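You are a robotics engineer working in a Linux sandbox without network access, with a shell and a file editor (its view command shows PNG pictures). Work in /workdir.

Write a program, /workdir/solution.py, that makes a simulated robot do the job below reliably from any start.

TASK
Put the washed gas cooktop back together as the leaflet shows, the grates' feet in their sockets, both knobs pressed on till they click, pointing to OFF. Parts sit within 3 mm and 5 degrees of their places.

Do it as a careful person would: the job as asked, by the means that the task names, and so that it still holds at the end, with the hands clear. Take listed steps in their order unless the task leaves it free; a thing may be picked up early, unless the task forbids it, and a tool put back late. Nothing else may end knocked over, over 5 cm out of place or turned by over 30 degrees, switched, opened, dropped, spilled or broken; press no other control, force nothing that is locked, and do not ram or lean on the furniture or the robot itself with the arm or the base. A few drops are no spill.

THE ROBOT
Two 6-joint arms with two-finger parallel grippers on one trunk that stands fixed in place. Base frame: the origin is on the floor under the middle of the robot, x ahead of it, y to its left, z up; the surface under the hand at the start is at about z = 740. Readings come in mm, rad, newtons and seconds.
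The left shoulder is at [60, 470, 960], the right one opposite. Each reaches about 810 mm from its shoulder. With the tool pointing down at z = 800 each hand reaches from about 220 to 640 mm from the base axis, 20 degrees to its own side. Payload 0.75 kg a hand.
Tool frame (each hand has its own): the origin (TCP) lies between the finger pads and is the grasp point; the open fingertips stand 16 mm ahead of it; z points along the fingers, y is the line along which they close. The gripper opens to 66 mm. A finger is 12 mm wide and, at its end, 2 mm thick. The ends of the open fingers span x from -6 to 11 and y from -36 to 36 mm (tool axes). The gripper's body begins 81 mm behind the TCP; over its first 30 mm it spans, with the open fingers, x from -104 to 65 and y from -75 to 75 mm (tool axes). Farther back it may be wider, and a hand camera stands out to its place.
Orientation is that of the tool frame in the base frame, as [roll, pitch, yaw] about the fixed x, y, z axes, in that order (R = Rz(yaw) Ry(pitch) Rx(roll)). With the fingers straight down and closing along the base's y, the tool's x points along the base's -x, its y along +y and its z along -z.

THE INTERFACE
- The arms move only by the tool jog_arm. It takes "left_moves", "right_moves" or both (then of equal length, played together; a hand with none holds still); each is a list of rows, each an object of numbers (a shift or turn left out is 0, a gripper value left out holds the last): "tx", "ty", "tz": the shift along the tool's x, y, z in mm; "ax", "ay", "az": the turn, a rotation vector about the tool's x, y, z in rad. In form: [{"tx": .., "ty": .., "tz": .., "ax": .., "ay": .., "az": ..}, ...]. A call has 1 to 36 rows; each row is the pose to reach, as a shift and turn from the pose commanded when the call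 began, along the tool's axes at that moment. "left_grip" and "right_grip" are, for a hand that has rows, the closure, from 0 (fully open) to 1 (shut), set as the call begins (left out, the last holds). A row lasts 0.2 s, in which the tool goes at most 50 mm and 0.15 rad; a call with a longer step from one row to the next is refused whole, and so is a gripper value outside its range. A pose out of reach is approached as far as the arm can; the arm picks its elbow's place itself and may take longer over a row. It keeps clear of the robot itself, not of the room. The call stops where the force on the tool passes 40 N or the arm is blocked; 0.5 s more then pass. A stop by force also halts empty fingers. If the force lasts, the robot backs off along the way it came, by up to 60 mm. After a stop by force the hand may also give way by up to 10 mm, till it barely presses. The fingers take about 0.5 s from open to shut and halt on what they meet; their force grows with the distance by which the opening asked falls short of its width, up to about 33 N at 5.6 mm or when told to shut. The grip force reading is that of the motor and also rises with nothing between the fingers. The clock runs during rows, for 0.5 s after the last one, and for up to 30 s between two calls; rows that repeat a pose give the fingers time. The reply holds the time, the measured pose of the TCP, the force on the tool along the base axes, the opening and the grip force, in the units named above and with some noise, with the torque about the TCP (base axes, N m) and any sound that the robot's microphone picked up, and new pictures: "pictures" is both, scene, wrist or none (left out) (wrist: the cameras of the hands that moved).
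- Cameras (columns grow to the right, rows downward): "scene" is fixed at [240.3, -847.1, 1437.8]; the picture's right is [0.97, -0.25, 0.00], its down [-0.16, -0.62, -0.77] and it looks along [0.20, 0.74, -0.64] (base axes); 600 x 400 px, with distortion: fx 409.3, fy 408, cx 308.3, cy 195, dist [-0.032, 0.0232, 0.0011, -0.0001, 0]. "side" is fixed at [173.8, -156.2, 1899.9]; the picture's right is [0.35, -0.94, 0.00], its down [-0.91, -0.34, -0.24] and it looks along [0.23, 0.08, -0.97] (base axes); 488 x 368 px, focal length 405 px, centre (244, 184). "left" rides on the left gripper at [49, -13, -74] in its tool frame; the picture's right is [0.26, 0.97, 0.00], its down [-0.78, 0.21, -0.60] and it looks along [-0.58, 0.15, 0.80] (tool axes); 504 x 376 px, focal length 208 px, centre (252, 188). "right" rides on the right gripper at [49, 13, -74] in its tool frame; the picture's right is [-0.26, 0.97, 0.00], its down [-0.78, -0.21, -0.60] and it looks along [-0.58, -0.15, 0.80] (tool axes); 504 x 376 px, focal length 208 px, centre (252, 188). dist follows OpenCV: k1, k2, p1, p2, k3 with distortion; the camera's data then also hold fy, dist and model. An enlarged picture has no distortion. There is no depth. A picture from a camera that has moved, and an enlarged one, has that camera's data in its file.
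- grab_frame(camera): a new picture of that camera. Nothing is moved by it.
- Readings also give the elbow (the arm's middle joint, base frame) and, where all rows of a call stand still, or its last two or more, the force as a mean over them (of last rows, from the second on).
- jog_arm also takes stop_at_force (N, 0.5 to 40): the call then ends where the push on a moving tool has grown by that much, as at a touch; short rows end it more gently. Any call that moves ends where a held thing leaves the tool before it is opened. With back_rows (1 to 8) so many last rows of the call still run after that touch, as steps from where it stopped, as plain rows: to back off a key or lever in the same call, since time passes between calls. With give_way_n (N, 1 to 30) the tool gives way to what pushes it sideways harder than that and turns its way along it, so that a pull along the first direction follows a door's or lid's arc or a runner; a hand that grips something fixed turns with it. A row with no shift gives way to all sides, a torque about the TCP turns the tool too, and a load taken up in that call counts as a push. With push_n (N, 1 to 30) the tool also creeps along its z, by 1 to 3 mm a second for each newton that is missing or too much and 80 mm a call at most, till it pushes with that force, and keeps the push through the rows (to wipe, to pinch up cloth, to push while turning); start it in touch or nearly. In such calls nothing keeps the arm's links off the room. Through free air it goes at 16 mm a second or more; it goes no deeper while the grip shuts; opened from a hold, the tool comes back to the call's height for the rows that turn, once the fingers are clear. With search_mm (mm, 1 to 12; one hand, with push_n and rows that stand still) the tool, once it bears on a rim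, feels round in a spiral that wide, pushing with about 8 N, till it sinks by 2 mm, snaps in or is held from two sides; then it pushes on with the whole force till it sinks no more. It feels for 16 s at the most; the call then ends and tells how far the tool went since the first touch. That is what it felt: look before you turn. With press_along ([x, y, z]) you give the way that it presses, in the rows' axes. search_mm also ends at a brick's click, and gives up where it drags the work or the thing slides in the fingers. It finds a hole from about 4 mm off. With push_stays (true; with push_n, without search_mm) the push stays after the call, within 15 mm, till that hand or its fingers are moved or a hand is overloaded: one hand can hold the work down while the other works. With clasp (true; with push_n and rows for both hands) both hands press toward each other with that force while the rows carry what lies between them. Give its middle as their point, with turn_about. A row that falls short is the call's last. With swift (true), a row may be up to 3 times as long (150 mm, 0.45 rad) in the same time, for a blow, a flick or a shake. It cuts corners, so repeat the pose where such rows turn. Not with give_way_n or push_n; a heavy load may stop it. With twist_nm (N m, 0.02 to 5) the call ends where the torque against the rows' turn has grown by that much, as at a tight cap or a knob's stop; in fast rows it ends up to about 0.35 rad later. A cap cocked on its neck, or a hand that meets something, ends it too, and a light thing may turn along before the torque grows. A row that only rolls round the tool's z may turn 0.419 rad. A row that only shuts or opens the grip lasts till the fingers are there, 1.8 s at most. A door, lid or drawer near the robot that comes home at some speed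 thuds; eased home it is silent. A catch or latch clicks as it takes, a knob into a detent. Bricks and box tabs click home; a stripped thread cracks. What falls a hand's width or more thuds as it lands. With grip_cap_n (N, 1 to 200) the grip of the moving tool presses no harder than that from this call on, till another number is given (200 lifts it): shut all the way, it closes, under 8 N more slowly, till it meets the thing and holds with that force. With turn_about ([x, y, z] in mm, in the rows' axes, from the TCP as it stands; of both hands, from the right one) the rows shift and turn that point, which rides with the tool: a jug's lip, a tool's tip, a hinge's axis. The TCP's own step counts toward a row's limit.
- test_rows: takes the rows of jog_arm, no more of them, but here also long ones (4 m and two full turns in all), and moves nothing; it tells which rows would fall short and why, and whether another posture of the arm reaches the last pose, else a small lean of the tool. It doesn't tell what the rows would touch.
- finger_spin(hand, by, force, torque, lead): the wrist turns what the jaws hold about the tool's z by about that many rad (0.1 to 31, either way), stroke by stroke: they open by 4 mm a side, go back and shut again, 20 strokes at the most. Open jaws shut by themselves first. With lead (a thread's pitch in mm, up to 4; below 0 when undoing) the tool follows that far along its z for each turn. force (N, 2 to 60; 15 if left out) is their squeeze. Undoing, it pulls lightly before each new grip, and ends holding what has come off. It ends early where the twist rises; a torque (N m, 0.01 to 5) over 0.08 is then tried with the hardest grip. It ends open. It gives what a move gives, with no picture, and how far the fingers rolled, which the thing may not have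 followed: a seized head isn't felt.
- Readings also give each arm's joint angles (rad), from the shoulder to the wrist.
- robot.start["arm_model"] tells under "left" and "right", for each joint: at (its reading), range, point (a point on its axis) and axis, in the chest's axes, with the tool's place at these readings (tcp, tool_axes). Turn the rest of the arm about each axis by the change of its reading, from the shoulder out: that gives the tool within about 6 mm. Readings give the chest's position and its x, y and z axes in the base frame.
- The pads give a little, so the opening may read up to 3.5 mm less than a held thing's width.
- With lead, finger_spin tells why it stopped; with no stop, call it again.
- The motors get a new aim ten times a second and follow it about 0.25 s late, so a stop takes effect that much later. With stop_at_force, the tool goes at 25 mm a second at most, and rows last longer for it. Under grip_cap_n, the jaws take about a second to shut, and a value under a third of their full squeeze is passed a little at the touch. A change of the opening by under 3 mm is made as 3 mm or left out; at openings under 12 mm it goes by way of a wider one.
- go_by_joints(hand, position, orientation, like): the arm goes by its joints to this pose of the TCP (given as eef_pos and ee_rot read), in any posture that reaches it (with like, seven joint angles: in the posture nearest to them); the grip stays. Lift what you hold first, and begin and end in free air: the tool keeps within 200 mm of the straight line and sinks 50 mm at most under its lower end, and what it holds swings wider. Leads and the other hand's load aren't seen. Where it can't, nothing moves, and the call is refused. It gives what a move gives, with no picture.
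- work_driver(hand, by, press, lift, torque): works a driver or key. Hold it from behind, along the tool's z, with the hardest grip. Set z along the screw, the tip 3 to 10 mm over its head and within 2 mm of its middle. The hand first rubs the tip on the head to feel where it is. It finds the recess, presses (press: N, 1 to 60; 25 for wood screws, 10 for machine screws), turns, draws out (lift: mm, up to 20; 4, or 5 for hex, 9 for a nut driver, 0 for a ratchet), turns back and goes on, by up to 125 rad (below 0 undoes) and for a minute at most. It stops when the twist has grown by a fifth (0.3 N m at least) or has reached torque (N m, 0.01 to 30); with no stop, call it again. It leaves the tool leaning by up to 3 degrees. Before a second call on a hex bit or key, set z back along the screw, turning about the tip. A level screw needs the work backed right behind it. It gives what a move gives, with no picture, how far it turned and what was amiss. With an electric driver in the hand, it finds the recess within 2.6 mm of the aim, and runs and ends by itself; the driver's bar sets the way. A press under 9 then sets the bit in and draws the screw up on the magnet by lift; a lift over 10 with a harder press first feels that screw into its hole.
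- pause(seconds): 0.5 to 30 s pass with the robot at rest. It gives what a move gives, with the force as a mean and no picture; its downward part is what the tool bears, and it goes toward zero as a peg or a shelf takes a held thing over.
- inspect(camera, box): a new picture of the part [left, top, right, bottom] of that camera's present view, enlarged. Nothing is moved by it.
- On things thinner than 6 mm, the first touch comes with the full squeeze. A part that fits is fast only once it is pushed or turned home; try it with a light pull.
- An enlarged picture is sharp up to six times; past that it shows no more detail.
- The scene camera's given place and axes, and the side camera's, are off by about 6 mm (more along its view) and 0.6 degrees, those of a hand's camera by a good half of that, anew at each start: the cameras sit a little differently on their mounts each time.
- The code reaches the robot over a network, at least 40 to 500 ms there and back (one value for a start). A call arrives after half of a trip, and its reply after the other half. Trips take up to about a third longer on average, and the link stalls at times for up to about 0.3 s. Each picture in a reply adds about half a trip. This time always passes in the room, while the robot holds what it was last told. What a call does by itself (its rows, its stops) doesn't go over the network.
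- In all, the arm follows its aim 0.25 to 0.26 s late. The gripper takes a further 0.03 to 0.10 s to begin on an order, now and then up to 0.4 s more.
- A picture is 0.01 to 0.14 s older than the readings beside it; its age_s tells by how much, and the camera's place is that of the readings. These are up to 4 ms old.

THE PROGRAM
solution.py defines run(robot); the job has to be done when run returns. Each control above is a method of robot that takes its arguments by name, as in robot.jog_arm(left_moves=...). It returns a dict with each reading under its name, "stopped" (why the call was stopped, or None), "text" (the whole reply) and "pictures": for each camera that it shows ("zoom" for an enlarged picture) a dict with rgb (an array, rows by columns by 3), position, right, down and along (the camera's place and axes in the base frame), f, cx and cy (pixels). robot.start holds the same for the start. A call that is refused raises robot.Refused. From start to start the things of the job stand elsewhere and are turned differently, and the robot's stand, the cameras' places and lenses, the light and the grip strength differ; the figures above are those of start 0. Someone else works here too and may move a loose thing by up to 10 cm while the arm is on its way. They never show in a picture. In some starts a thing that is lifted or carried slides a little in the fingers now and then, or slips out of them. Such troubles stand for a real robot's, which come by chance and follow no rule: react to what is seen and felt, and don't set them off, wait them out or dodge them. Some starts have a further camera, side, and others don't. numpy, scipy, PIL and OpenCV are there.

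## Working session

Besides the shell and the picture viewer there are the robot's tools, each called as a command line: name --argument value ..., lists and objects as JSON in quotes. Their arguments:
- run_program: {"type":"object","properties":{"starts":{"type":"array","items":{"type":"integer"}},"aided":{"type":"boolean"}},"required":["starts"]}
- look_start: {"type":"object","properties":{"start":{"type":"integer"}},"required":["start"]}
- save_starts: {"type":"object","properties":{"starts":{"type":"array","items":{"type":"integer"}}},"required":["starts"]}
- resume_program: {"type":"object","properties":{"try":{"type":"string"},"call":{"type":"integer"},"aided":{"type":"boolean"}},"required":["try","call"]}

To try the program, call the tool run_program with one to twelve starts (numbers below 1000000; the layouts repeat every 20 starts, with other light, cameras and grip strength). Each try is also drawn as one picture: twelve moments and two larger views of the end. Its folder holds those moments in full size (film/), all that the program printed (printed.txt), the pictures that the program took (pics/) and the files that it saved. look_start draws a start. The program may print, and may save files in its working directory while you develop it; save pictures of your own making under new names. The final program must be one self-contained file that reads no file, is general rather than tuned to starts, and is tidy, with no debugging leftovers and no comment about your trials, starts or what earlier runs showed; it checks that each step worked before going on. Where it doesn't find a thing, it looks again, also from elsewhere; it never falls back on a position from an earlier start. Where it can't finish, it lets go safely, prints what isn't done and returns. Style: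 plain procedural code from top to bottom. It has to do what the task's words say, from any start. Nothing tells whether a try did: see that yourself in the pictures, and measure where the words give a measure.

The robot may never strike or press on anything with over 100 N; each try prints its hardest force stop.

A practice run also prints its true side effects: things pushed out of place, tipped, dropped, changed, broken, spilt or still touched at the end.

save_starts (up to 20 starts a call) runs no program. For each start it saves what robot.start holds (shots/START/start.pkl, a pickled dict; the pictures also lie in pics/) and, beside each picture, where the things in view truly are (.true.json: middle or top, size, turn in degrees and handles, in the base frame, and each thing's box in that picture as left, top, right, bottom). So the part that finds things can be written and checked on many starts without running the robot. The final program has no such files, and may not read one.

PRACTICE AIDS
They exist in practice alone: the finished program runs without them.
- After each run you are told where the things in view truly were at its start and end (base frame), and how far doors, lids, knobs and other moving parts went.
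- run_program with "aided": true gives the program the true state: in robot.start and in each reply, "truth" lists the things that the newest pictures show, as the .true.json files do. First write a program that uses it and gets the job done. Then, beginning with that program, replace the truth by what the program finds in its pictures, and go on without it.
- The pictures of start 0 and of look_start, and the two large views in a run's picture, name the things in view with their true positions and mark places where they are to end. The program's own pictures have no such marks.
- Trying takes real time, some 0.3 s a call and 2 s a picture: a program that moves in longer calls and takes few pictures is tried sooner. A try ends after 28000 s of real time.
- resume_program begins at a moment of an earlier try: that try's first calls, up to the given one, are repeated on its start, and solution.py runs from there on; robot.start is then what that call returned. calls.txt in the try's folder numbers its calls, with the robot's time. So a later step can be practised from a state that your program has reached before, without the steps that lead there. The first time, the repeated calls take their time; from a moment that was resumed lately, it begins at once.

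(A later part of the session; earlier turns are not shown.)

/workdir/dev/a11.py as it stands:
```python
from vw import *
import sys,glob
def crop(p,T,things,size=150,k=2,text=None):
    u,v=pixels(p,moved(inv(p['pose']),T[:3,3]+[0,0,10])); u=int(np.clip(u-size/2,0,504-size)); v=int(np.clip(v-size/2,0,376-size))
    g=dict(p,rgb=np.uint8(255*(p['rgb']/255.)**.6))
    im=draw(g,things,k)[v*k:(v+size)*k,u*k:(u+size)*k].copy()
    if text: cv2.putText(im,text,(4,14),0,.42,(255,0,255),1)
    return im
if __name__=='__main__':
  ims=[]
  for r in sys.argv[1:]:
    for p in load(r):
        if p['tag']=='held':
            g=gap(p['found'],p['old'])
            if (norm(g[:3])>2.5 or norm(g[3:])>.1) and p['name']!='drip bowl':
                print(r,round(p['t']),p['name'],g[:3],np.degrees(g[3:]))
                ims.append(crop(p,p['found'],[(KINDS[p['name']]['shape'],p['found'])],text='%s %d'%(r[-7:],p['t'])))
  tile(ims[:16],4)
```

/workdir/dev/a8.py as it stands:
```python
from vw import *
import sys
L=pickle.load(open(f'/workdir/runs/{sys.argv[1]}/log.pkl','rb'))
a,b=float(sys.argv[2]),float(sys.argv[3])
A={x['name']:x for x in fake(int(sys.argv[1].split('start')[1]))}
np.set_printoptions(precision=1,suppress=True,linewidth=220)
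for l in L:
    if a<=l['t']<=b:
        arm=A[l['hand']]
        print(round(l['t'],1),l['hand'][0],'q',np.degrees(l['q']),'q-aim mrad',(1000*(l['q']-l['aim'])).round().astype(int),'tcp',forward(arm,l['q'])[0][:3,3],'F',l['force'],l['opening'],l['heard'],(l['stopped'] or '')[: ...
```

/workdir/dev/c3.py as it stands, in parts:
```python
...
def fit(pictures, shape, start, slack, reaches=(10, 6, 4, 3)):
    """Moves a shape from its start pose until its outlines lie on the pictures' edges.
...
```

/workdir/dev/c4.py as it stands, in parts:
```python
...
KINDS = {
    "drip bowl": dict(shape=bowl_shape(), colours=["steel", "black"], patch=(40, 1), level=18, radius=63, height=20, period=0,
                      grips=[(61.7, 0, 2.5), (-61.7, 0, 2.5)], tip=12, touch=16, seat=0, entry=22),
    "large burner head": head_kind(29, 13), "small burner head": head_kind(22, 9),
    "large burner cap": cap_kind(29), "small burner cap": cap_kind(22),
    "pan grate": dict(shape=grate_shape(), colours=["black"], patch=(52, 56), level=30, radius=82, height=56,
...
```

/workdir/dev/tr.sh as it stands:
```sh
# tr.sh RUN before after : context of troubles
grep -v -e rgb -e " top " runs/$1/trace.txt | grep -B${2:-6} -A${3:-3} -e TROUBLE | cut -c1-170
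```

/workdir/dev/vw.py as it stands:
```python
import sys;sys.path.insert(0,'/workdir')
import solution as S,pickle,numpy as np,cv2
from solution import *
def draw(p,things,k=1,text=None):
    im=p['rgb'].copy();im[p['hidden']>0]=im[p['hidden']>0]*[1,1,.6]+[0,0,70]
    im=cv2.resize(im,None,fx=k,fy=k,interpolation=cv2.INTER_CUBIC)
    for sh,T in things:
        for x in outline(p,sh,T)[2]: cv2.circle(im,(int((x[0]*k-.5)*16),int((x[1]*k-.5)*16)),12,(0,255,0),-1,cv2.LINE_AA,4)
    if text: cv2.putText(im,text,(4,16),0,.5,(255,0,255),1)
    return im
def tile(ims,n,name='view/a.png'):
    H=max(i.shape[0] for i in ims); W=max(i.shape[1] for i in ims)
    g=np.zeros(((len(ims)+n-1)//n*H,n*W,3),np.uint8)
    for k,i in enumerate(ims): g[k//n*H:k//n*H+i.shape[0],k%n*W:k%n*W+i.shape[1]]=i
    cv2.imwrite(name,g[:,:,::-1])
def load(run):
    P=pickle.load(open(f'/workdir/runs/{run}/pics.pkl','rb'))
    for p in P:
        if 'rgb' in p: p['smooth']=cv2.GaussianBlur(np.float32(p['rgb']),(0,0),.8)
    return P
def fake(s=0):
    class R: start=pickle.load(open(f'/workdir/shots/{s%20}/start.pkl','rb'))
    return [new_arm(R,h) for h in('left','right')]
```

View /workdir/view/a.png

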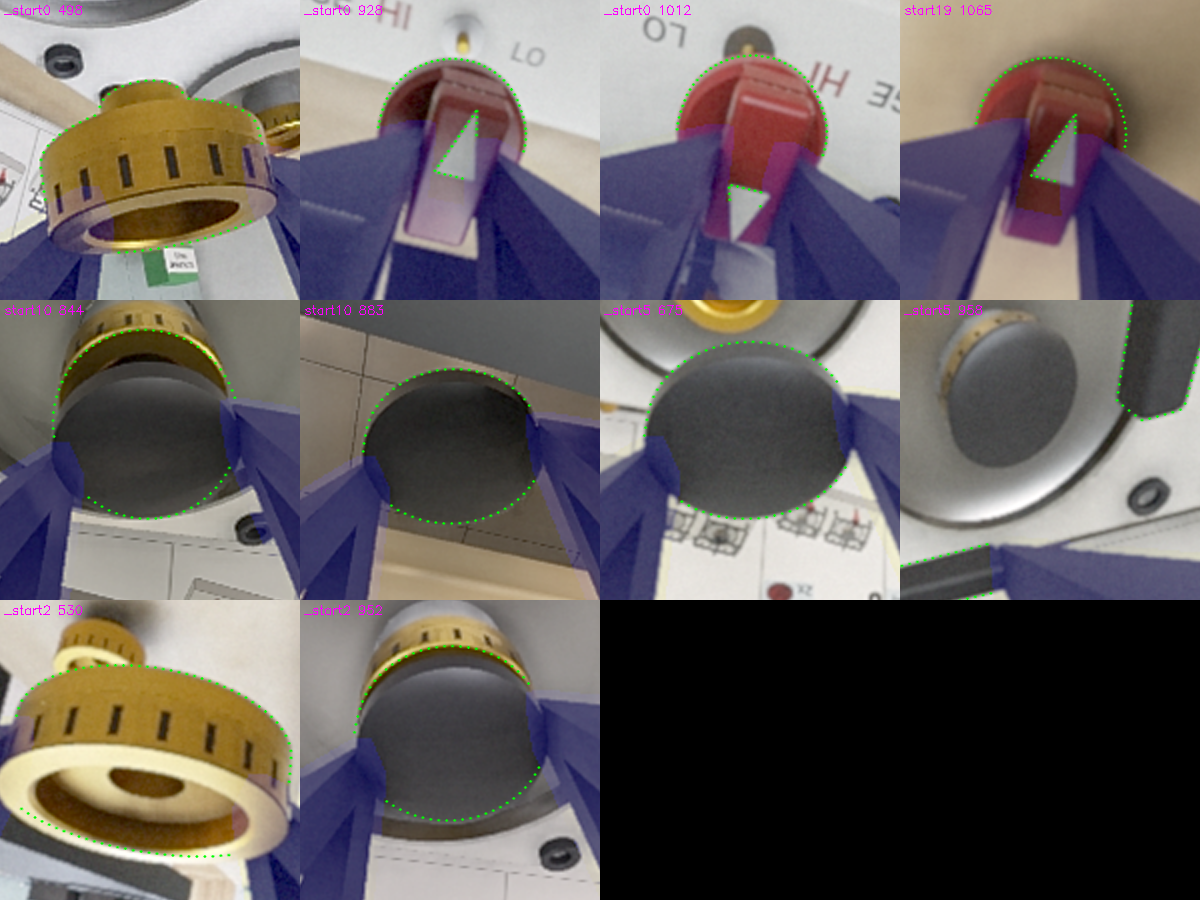

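```bash
cd /workdir && sh dev/tr.sh 018_start2 11 4; echo ====; sh dev/tr.sh 018_start5 5 3; echo ====; sh dev/tr.sh 018_start19 9 3
```

```text
    held 0.95 0.96 1.9
  at [-1.3  0.3 30. ] [ 0.1  0.4 -0.2] [ 0.3 -0.1  0.5]
    held 0.66 0.75 1.9
  at [1.7 0.8 1.4] [-0.3 -0.3  0.4] [-2.2  2.9  8.4]
  placed 0.74 [-0.6 -1.1 -0.6] [-0.  -0.2  0. ]
drip bowl right right 0.57 2.0 (-61.7, 0, 2.5) seat t 225.9
    look 0.97 [-0.3  2.3  1.8] [0.8 0.6 0. ]
    look 0.96 [-0.2  0.7 -0.5] [0.2 0.1 0. ]
    look 0.95 [-0.1  0.6 -0.6] [-0.   0.5 -0. ]
  grip [0.2 0.3 0.5] 3.1
    held 0.14 1.0 [ 2.4 -2.3  0.2] [ 0.2 -0.1 -0. ] 3.1
TROUBLE the drip bowl has slipped out of the fingers 266.8
    seen drip bowl 740.0 0.72 0.79 [ 336.7 -373.2  738.5] -3.71
    seen drip bowl 740.0 0.83 0.8 [ 335.6 -374.3  740.3] -0.62
drip bowl right right 0.52 2.0 (61.7, 0, 2.5) seat t 279.6
    look 0.89 [ 1.5  3.9 -1.8] [0.6 0.4 0. ]
--
  at [-1.7 -1.5 34. ] [-0.4  0.5 -0.1] [ 0.3 -1.  -6.1]
    held 0.7 0.86 55.9
  at [-0.9  0.2 16.9] [-0.1  0.1  0.1] [ 0.6  0.3 -0.4]
    held 0.74 0.84 55.9
  at [1.  0.7 8.4] [ 0.3 -0.5  0.3] [ 5.1 -6.8  4.3]
    held 0.41 0.84 [-0.2 -0.3  0. ] [ 0.3 -1.4 -0.2] 55.9
  at [-1.9 -2.1 34.3] [-0.4 -0.5 -0.1] [ 0.1 -0.8 -5.4]
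    held 0.84 0.87 55.9
  at [-0.2  2.  18.6] [ 0.5 -0.3  0. ] [-3.7  2.9 -0.6]
    held 0.77 0.8 55.9
  at [1.3 0.6 8.2] [ 0.2 -0.4  0.3] [ 4.1 -3.7  4.5]
TROUBLE the large burner head does not go into its seat 525.7
    held 0.12 0.84 [-0.  -0.6  1.3] [ 0.3 -6.2 -0.1] 55.9
  at [-5.8  0.6 88. ] [ 0.3 -5.7 -0.2] [ 1.6 -1.2  0.8]
    held 0.86 0.85 55.9
  at [-3.   1.5 31.5] [0.3 0.3 0.4] [ 1.1 -1.2  0.7]
--
  at [-0.9  1.3 18.7] [0.  0.4 0.1] [ 1.2 -0.4  0.2]
    held 0.95 0.96 56.3
  at [-0.4 -0.4  0.5] [-0.1 -0.1 -0.1] [ 4.1 -4.6  0.2]
  placed 0.84 [ 0.  -0.2 -2.2] [-0.4  0.3 -0. ]
small burner head right right 1.65 26.0 (0, 0, 44) seat t 637.9
    look 0.98 [-0.9  4.8  1.1] [ 1.5  0.2 -0. ]
    look 1.0 [-0.4  0.4  0.6] [-0.3  0.   0. ]
    look 1.0 [0.  0.3 0.4] [-0.4 -0.1 -0. ]
  grip [ 0.1  0.2 -0. ] 43.0
    held 1.0 1.0 43.0
   ! 683 [] stopped in row 7 (right hand): the held thing left the tool; the commanded pose is now the measured one
TROUBLE the small burner head has slipped out of the fingers 683.1
    seen small burner head 740.0 1.0 1.0 [314.9 134.1 739.6] 1.77
small burner head right right 1.53 26.0 (0, 0, 44) seat t 703.4
    look 0.98 [1.  4.7 1.3] [ 1.5 -0.4 -0. ]
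    look 0.99 [-0.5  0.5  0.7] [-0.2 -0.1 -0. ]
====
    look 1.0 [ 0.2  0.4 -0.5] [ 0. -0. -0.]
  grip [-0.3  0.4  0.9] 57.0
    held 0.68 1.0 [ 0.3 -0.7  0.3] [-0.   0.1  0.1] 57.0
    held 0.61 1.0 [-1.3 -0.1  0.2] [ 0.1 -1.5 -0.1] 57.0
   ! 886 [] stopped in row 8 (right hand): the force on the tool passed its limit at 40 N (the readings are from after the stop); the commanded pose is now the measured o
TROUBLE the right arm was stopped on its way 885.5
   ! 888 [] stopped in row 8 (right hand): the force on the tool passed its limit at 40 N (the readings are from after the stop); the commanded pose is now the measured o
    seen pan grate 740.0 1.0 0.92 [ 618.2 -483.8  737.2] 19.71
pan grate right right 0.26 14.0 (-52.5, 0, 57) seat t 913.8
====
    look 0.99 [ 0.2 -0.3  0.5] [-0. -0. -0.]
  grip [ 0.5 -0.3 -0.1] 56.8
    held 0.5 0.99 [ 0.8  0.9 -0.7] [ 0.   0.1 -0.1] 56.8
pan grate left left 1.78 26.0 (52.5, 0, 57) seat t 738.9
    look 1.0 [ 2.  -1.2  2.3] [ 0.  -0.  -0.6]
    look 1.0 [ 0.1 -0.   0.5] [ 0.1 -0.   0.1]
    look 0.99 [0.2 0.1 0.2] [ 0.   0.1 -0. ]
  grip [-0.8  0.   0.3] 56.8
    held 0.43 0.99 [ 0.7  1.  -0.6] [ 0.   0.1 -0. ] 56.8
TROUBLE the left arm does not lift the pan grate 781.9
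pan grate left left 0.74 18.0 (-52.5, 0, 57) slide t 787.5
    look 0.99 [ 0.5  1.3 -0.6] [ 0.1 -0.1 -0.3]
    look 0.99 [ 0.2 -0.4  0.3] [-0.   0.1 -0. ]
```

```bash
cd /workdir && grep -v -e rgb -e " top " -e held runs/018_start2/trace.txt | awk '/^large burner head/{f=1} /^small burner head/{f=0} f' | cut -c1-150; python3 dev/a8.py 018_start2 425 470 | cut -c1-170; echo; python3 dev/a8.py 018_start5 878 895 | cut -c1-200; echo;  python3 dev/a8.py 018_start10 980 995 | cut -c1-200; echo; python3 dev/a8.py 018_start19 722 790 | cut -c1-170
```

```text
large burner head left left 7.44 46.0 (0, 0, 58) seat t 362.6
    look 0.98 [ 3.1 -2.1  0.5] [-0.1 -0.1 -0. ]
    look 0.98 [ 0.  -0.5  0.6] [-0.  -0.1 -0. ]
    look 0.77 [-0.  -0.4  0.1] [0.1 0.  0. ]
  grip [-0.8 -0.2 -0.8] 55.9
  at [-4.4  0.5 82.7] [-0.5  1.   0.1] [-7.1  5.9 -0.8]
  at [-2.   2.3 41.4] [ 0.2  0.1 -0.1] [ 1.  -1.8 -0.3]
  at [-0.8 -0.4 18.8] [ 0.2  0.  -0. ] [ 1.2  0.2 -0.7]
  at [1.  0.8 8.8] [-0.  -0.7  0.3] [ 2.8 -1.2  4.8]
  at [-1.7 -1.5 34. ] [-0.4  0.5 -0.1] [ 0.3 -1.  -6.1]
  at [-0.9  0.2 16.9] [-0.1  0.1  0.1] [ 0.6  0.3 -0.4]
  at [1.  0.7 8.4] [ 0.3 -0.5  0.3] [ 5.1 -6.8  4.3]
  at [-1.9 -2.1 34.3] [-0.4 -0.5 -0.1] [ 0.1 -0.8 -5.4]
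  at [-0.2  2.  18.6] [ 0.5 -0.3  0. ] [-3.7  2.9 -0.6]
  at [1.3 0.6 8.2] [ 0.2 -0.4  0.3] [ 4.1 -3.7  4.5]
TROUBLE the large burner head does not go into its seat 525.7
  at [-5.8  0.6 88. ] [ 0.3 -5.7 -0.2] [ 1.6 -1.2  0.8]
  at [-3.   1.5 31.5] [0.3 0.3 0.4] [ 1.1 -1.2  0.7]
  at [-0.  -0.1  5.9] [ 0.4  0.3 -0.1] [0.7 0.7 1.2]
  at [-1.1  0.1  0.6] [ 0.  -0.  -0.1] [-3.1  1.8  0.3]
large burner head left left 4.8 26.0 (0, 0, 58) seat t 564.4
    look 0.88 [-1.2 -1.3 -1.4] [ 0. -0.  0.]
    look 0.89 [ 0.1 -0.5  0.1] [ 0.4 -0.1  0. ]
    look 0.85 [ 0.4 -0.2  0.5] [-0.  -0.4 -0. ]
  grip [ 0.3  0.3 -0.6] 56.3
  at [-6.2  0.5 84. ] [0.3 0.8 0.3] [-9.9  9.9 -4.5]
  at [-2.3 -0.5 40.1] [0.2 0.5 0.1] [ 1.1 -1.4 -0.2]
  at [-0.9  1.3 18.7] [0.  0.4 0.1] [ 1.2 -0.4  0.2]
  at [-0.4 -0.4  0.5] [-0.1 -0.1 -0.1] [ 4.1 -4.6  0.2]
  placed 0.84 [ 0.  -0.2 -2.2] [-0.4  0.3 -0. ]
426.9 l q [-35.5  59.7  54.9 -40.5  30.7  60. ] q-aim mrad [-2 16 11  9  1 -2] tcp [559.3  32.5 846.8] F [-2.1  0.4 -0.2] 55.9 [] 
430.1 l q [-35.5  59.8  54.4 -40.2  31.2  59.5] q-aim mrad [-3 16  9  9  2 -1] tcp [559.4  31.5 848.7] F [-5.8  4.2 -0.7] 55.9 [] 
433.2 l q [-35.5  59.8  54.5 -40.2  31.1  59.5] q-aim mrad [-3 17 10  6 -2  2] tcp [559.8  31.9 848.3] F [-2.2  0.9 -1.2] 55.9 [] 
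436.3 l q [-35.4  59.9  54.4 -40.9  31.1  60.1] q-aim mrad [-1 14  4  6  8  0] tcp [560.4  32.  848.1] F [-0.9  0.6  0.3] 55.9 [] 
439.4 l q [-35.4  60.   54.8 -40.9  30.2  60.5] q-aim mrad [ 0 13  3  9  1 -1] tcp [561.6  32.8 845.5] F [ 0.2 -0.5  0.7] 55.9 [] 
442.6 l q [-35.5  60.2  54.9 -41.8  30.1  61.2] q-aim mrad [ 0 10  2  2  1  3] tcp [560.5  31.6 844.1] F [-3.6  1.1  2.2] 55.9 [] 
445.7 l q [-35.4  60.2  55.1 -42.7  29.8  61.9] q-aim mrad [  1   7   2 -13  -2  12] tcp [560.6  31.3 843.6] F [ 2.8 -1.2  4.8] 55.9 [] 
447.3 l q [-35.5  60.3  55.  -42.6  29.7  61.9] q-aim mrad [-1 13 -1  3  2  0] tcp [560.7  30.9 843.6] F [ 3.3 -2.5  1.3] 55.9 [] 
449.4 l q [-35.5  57.8  53.9 -37.2  33.5  55.9] q-aim mrad [-1 64 14 -2 -1  8] tcp [558.1  32.4 868.5] F [ 0.3 -1.  -6.1] 55.9 [] 
453.6 l q [-35.5  58.4  53.8 -38.4  32.5  57.5] q-aim mrad [ 0 14  6  4  6  3] tcp [560.8  31.4 865.7] F [-1.9  1.4 -1.3] 55.9 [] 
456.7 l q [-35.5  59.   54.4 -39.4  31.4  58.4] q-aim mrad [ 0 13  6  3  1  2] tcp [560.9  32.2 856.9] F [-1.2  0.   0.3] 55.9 [] 
459.8 l q [-35.5  59.4  54.5 -39.8  31.4  59. ] q-aim mrad [ 0 15  4  3  3  0] tcp [559.8  32.2 851.6] F [ 0.6  0.3 -0.4] 55.9 [] 
463.4 l q [-35.5  59.6  54.4 -40.   31.2  59.5] q-aim mrad [ 1 14  3  8  5  0] tcp [560.1  32.1 850.5] F [0.2 0.6 0.3] 55.9 [] 
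466.5 l q [-35.5  59.9  54.7 -40.3  30.8  59.7] q-aim mrad [ 0 14  3 13  5 -6] tcp [559.8  32.4 846.6] F [-2.2  1.6 -0.1] 55.9 [] 
469.6 l q [-35.5  60.2  54.8 -41.7  30.4  61. ] q-aim mrad [ 0 12  2  1  6  2] tcp [559.5  31.2 844.4] F [ 0.  -0.1  2.2] 55.9 [] 

879.1 r q [ -0.3  64.3  44.6  10.   58.8 -27.5] q-aim mrad [-1 14 -1 -4  8  2] tcp [ 662.9 -443.6  802.7] F [ 0.1 -1.5  3.2] 57.0 [] 
882.4 r q [ -0.3  64.   41.9   9.9  66.5 -26.6] q-aim mrad [  0 116  16   4   3   2] tcp [ 650.6 -441.4  816.7] F [  9.   -0.3 -12.2] 57.0 [] 
885.5 r q [ -0.1  63.8  38.8   9.5  79.4 -25.5] q-aim mrad [-399  201   57 -116 -123  796] tcp [ 620.7 -438.5  832.3] F [-9.5  0.7 -5.6] 57.0 [] stopped in row 8 (right hand): the force on the to
888.0 r q [ -0.2  63.7  34.7   9.8  90.9 -24.5] q-aim mrad [ -198   603  -913   272   635 -1179] tcp [ 599.  -437.4  857.2] F [-11.    0.4  -5.3] 57.0 [] stopped in row 8 (right hand): the force on th
891.3 r q [ -0.2  64.2  34.3   9.8  90.4 -24.5] q-aim mrad [  0  -4 -19  -1  13   2] tcp [ 601.4 -437.6  854.5] F [-10.7   0.1  -5.7] 57.0 [] 
894.7 r q [ -0.2  64.7  35.    9.8  89.5 -24.5] q-aim mrad [  0  -5 -22   0  11   5] tcp [ 601.  -437.4  846.1] F [-6.1 -0.1 -3.7] 57.0 [] 

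983.8 l q [-18.6  24.6  61.9   2.9  85.  -21.4] q-aim mrad [ 3  2 15  0  1  2] tcp [ 495.5  334.  1059.4] F [-6.1  2.6 -3. ] 66.0 [] 
988.5 l q [14.5  9.3 82.1 -1.2 80.   2.1] q-aim mrad [ 2 20 -1 -2  7  7] tcp [ 428.   560.6 1057. ] F [4.3 0.4 2.3] 66.0 [] 
992.2 l q [  9.4 -21.5 105.2  -1.8  86.8   6.4] q-aim mrad [-1  4  4  3 -2 -7] tcp [ 277.2  499.6 1080.6] F [2.6 0.5 2.1] 66.0 [] 
993.3 r q [ 40.9  79.9  10.8 -11.8  72.5  10.5] q-aim mrad [ -422  1092 -1050   -60  -251  -872] tcp [583.4 -67.7 823.2] F [-4.5 -1.4  5.2] 66.0 [] stopped in row 2 (right hand): the force on the to
994.5 r q [ 40.8  79.5  11.5 -11.7  72.   10.6] q-aim mrad [-2  4 19  1 -9  2] tcp [584.  -68.4 823.1] F [6.7 6.3 2.8] 66.0 [] 

723.9 l q [-14.2  73.7  33.5  -0.9  35.2  10.4] q-aim mrad [-2 13 10  2 -2  1] tcp [740.2 295.9 799.3] F [-7.3  1.4  1.2] 66.0 [] 
727.0 l q [-14.1  73.7  33.   -1.1  35.7  10.6] q-aim mrad [-1 14  5 -1  7  3] tcp [740.8 296.1 801.1] F [-11.1   2.3   1.5] 66.0 [] 
729.1 l q [-14.1  73.7  33.1  -1.4  35.5  10.9] q-aim mrad [ 0 14  6 -5  4  7] tcp [740.9 295.8 801. ] F [-1.3  0.4  4.4] 56.8 [] 
733.5 l q [-14.9  55.5  70.5  -4.3  16.6  13.4] q-aim mrad [ -1  54  -7  19   8 -27] tcp [654.2 308.  798.3] F [11.2 -2.9 -4.4] 56.8 [] 
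734.7 l q [-14.9  55.4  70.7  -3.9  16.5  13. ] q-aim mrad [-1  9  8  5 -3 -7] tcp [654.  308.  798.3] F [-0.2  1.3  2.5] 56.8 [] 
736.2 l q [-14.9  55.4  70.7  -3.8  16.4  13. ] q-aim mrad [-1  9  9  7 -4 -8] tcp [653.9 308.1 798.1] F [-1.4 -0.1  1.5] 66.0 [] 
738.9 l q [-14.9  48.2  69.4  -1.7  25.6  10.7] q-aim mrad [-1 49 18 -9 -7 10] tcp [651.8 309.4 864.7] F [-0.9  0.4 -3.5] 66.0 [] 
740.5 l q [-14.9  48.1  69.3  -1.7  25.7  10.7] q-aim mrad [-1 48 17 -9 -5 10] tcp [652.1 309.3 865.8] F [-0.6  0.1 -3.5] 66.0 [] 
743.3 l q [-4.  56.4 46.2 -4.  52.1 20.9] q-aim mrad [-2  7 -7  8  9 -8] tcp [690.7 414.7 883.3] F [ 2.4 -0.7  3. ] 66.0 [] 
745.2 l q [-4.  60.7 48.4 -5.1 45.7 23.1] q-aim mrad [-1  6 -4 10  9 -5] tcp [692.5 412.9 830.8] F [ 2.6 -0.5  1.9] 66.0 [] 
748.9 l q [-4.  61.6 49.6 -5.5 44.2 23.5] q-aim mrad [-2  6  1  6  3 -1] tcp [689.8 412.3 816.3] F [0.  0.  2.1] 66.0 [] 
752.0 l q [-4.  62.6 49.7 -5.6 43.  23.5] q-aim mrad [-2  8 -1  9  6 -4] tcp [690.2 412.4 806.2] F [0.8 0.1 2.2] 66.0 [] 
755.0 l q [-4.  62.9 49.9 -6.3 42.3 24.1] q-aim mrad [-2  6  1  1  3  1] tcp [690.4 411.4 802.8] F [ 1.8 -0.3  3.1] 66.0 [] 
758.5 l q [-4.  63.  50.1 -5.8 42.2 23.5] q-aim mrad [-1  6  4  3  0 -5] tcp [689.8 412.8 800.3] F [ 3.5 -0.6  0.5] 66.0 [] 
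761.6 l q [-4.  63.4 50.  -5.7 42.4 23.9] q-aim mrad [-1 10  6  6  3 -3] tcp [688.7 412.9 796.8] F [-8.3  0.6  0.9] 66.0 [] 
764.7 l q [-3.9 63.5 49.3 -6.1 42.6 24.2] q-aim mrad [-1 12  2  1  1  3] tcp [691.5 412.2 800. ] F [ 3.6 -0.4  2.5] 66.0 [] 
766.7 l q [-3.9 63.5 49.2 -6.3 42.6 24.2] q-aim mrad [ 0 13  1 -1  2  4] tcp [691.5 412.  799.7] F [1.5 0.2 2.4] 56.8 [] 
769.5 l q [-4.  63.4 46.4 -4.9 50.4 23. ] q-aim mrad [  0 121  14   4   3   8] tcp [680.9 414.  807.4] F [ 13.8  -1.3 -13.6] 56.8 [] 
773.6 l q [-3.9 63.9 47.3 -5.4 45.4 23.6] q-aim mrad [ 0 19  6  7  4  6] tcp [691.2 413.2 803.1] F [-3.9  0.  -3.2] 56.8 [] 
776.7 l q [-3.9 64.1 47.6 -6.1 44.3 23.9] q-aim mrad [ 0 21 -3  5 13  6] tcp [692.7 411.7 800.6] F [-0.3 -0.3 -1.9] 56.8 [] 
777.7 l q [-4.  64.2 47.5 -5.9 44.4 23.9] q-aim mrad [-1 12  4  3  2  0] tcp [692.5 411.5 799.8] F [-4.7  0.8  1.6] 56.8 [] 
779.2 l q [-3.9 64.3 47.4 -6.1 44.5 24.1] q-aim mrad [ 0 13  2  0  4  2] tcp [692.6 411.5 799.7] F [-4.3 -0.4  0.7] 66.0 [] 
781.9 l q [-4.  59.1 43.9 -4.5 54.  22. ] q-aim mrad [-1 50 19  3 -3 -1] tcp [690.4 413.2 866.1] F [-1.1  0.4 -3.8] 66.0 [] 
783.4 l q [-4.  59.2 43.9 -4.5 53.9 22. ] q-aim mrad [ 0 11  6  1 -2  0] tcp [690.8 413.3 865.9] F [-0.4  1.3  1.3] 66.0 [] 
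784.8 l q [-4.  59.2 43.9 -4.3 53.9 22. ] q-aim mrad [-1 11  7  4 -1 -1] tcp [690.3 413.2 865.2] F [-2.9 -0.4  1. ] 66.0 [] 
787.5 l q [-4.1 56.9 35.3 -3.5 65.6 20.5] q-aim mrad [-1 48 24 -2 -9  6] tcp [689.1 414.  930.8] F [-0.3  0.4 -3.8] 66.0 [] 
789.1 l q [-4.1 56.9 35.  -3.5 65.7 20.4] q-aim mrad [-1 48 21 -2 -7  5] tcp [689.5 413.9 932.1] F [ 0.7 -0.2 -3.6] 66.0 [] 
```

```bash
cd /workdir && for s in 0 9 19 10 5 2; do echo -n "$s: "; awk '/^drip bowl/{f=1} /^large burner head/{f=0} f' runs/018_start$s/trace.txt | awk '/look/{printf "L%s ",$2} /held/{printf "h%s ",$3} /placed/{printf "P%s | ",$2}'; echo; done; cat > dev/a12.py <<'E'
from a11 import *
ims=[]
for r in sys.argv[1:]:
    for p in load(r):
        if p['tag']=='look' and p['name']=='drip bowl':
            sc=fit([p],KINDS[p['name']]['shape'],p['found'],S.FIXED,(3,))[1]
            if sc<.75: ims.append(draw(p,[(KINDS[p['name']]['shape'],p['found'])],text='%s %d %.2f'%(r[-7:],p['t'],sc))[:300,40:440])
print(len(ims));tile(ims[:12],3)
E
python3 dev/a12.py 018_start{0,9,19,10,5,2}
```

```text
0: L0.81 L0.94 L0.97 h0.97 h0.98 h0.91 h0.83 h0.98 h0.63 P0.85 | L0.88 L0.97 L0.95 h0.91 h0.84 h0.94 h0.89 h0.99 h0.57 P0.92 | 
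9: L0.99 L0.98 L0.99 h0.97 h0.97 h0.81 h0.89 h1.0 h0.74 P0.95 | L0.49 L0.77 L0.77 L0.91 h0.9 h0.86 h0.73 h0.71 h0.84 h0.69 P0.79 | 
19: L0.78 L0.89 L0.99 h0.89 h0.72 h0.75 h0.72 h0.97 h0.62 P0.7 | L0.84 L0.93 L0.99 h1.0 h1.0 h0.89 h0.85 h0.93 h0.72 P0.86 | 
10: L0.98 L0.1 L0.97 L0.98 L0.99 h0.98 h0.97 h0.92 h0.88 h1.0 h0.55 P0.92 | L0.79 L0.89 L0.97 h0.95 h0.87 h0.95 h0.97 h0.95 h0.7 P0.87 | 
5: L0.98 L0.94 L1.0 h1.0 h1.0 h0.95 h0.89 h0.98 h0.62 P0.77 | L0.78 L0.86 L0.92 h0.9 h0.93 h0.89 h0.76 h1.0 h0.62 P0.86 | 
2: L0.89 L0.94 L0.98 h0.99 h0.99 h0.8 h0.81 h0.96 h0.75 P0.74 | L0.97 L0.96 L0.95 h1.0 L0.89 L0.9 L0.99 h0.57 h0.87 h0.93 h0.86 h0.96 h0.86 P0.88 | 
5
```

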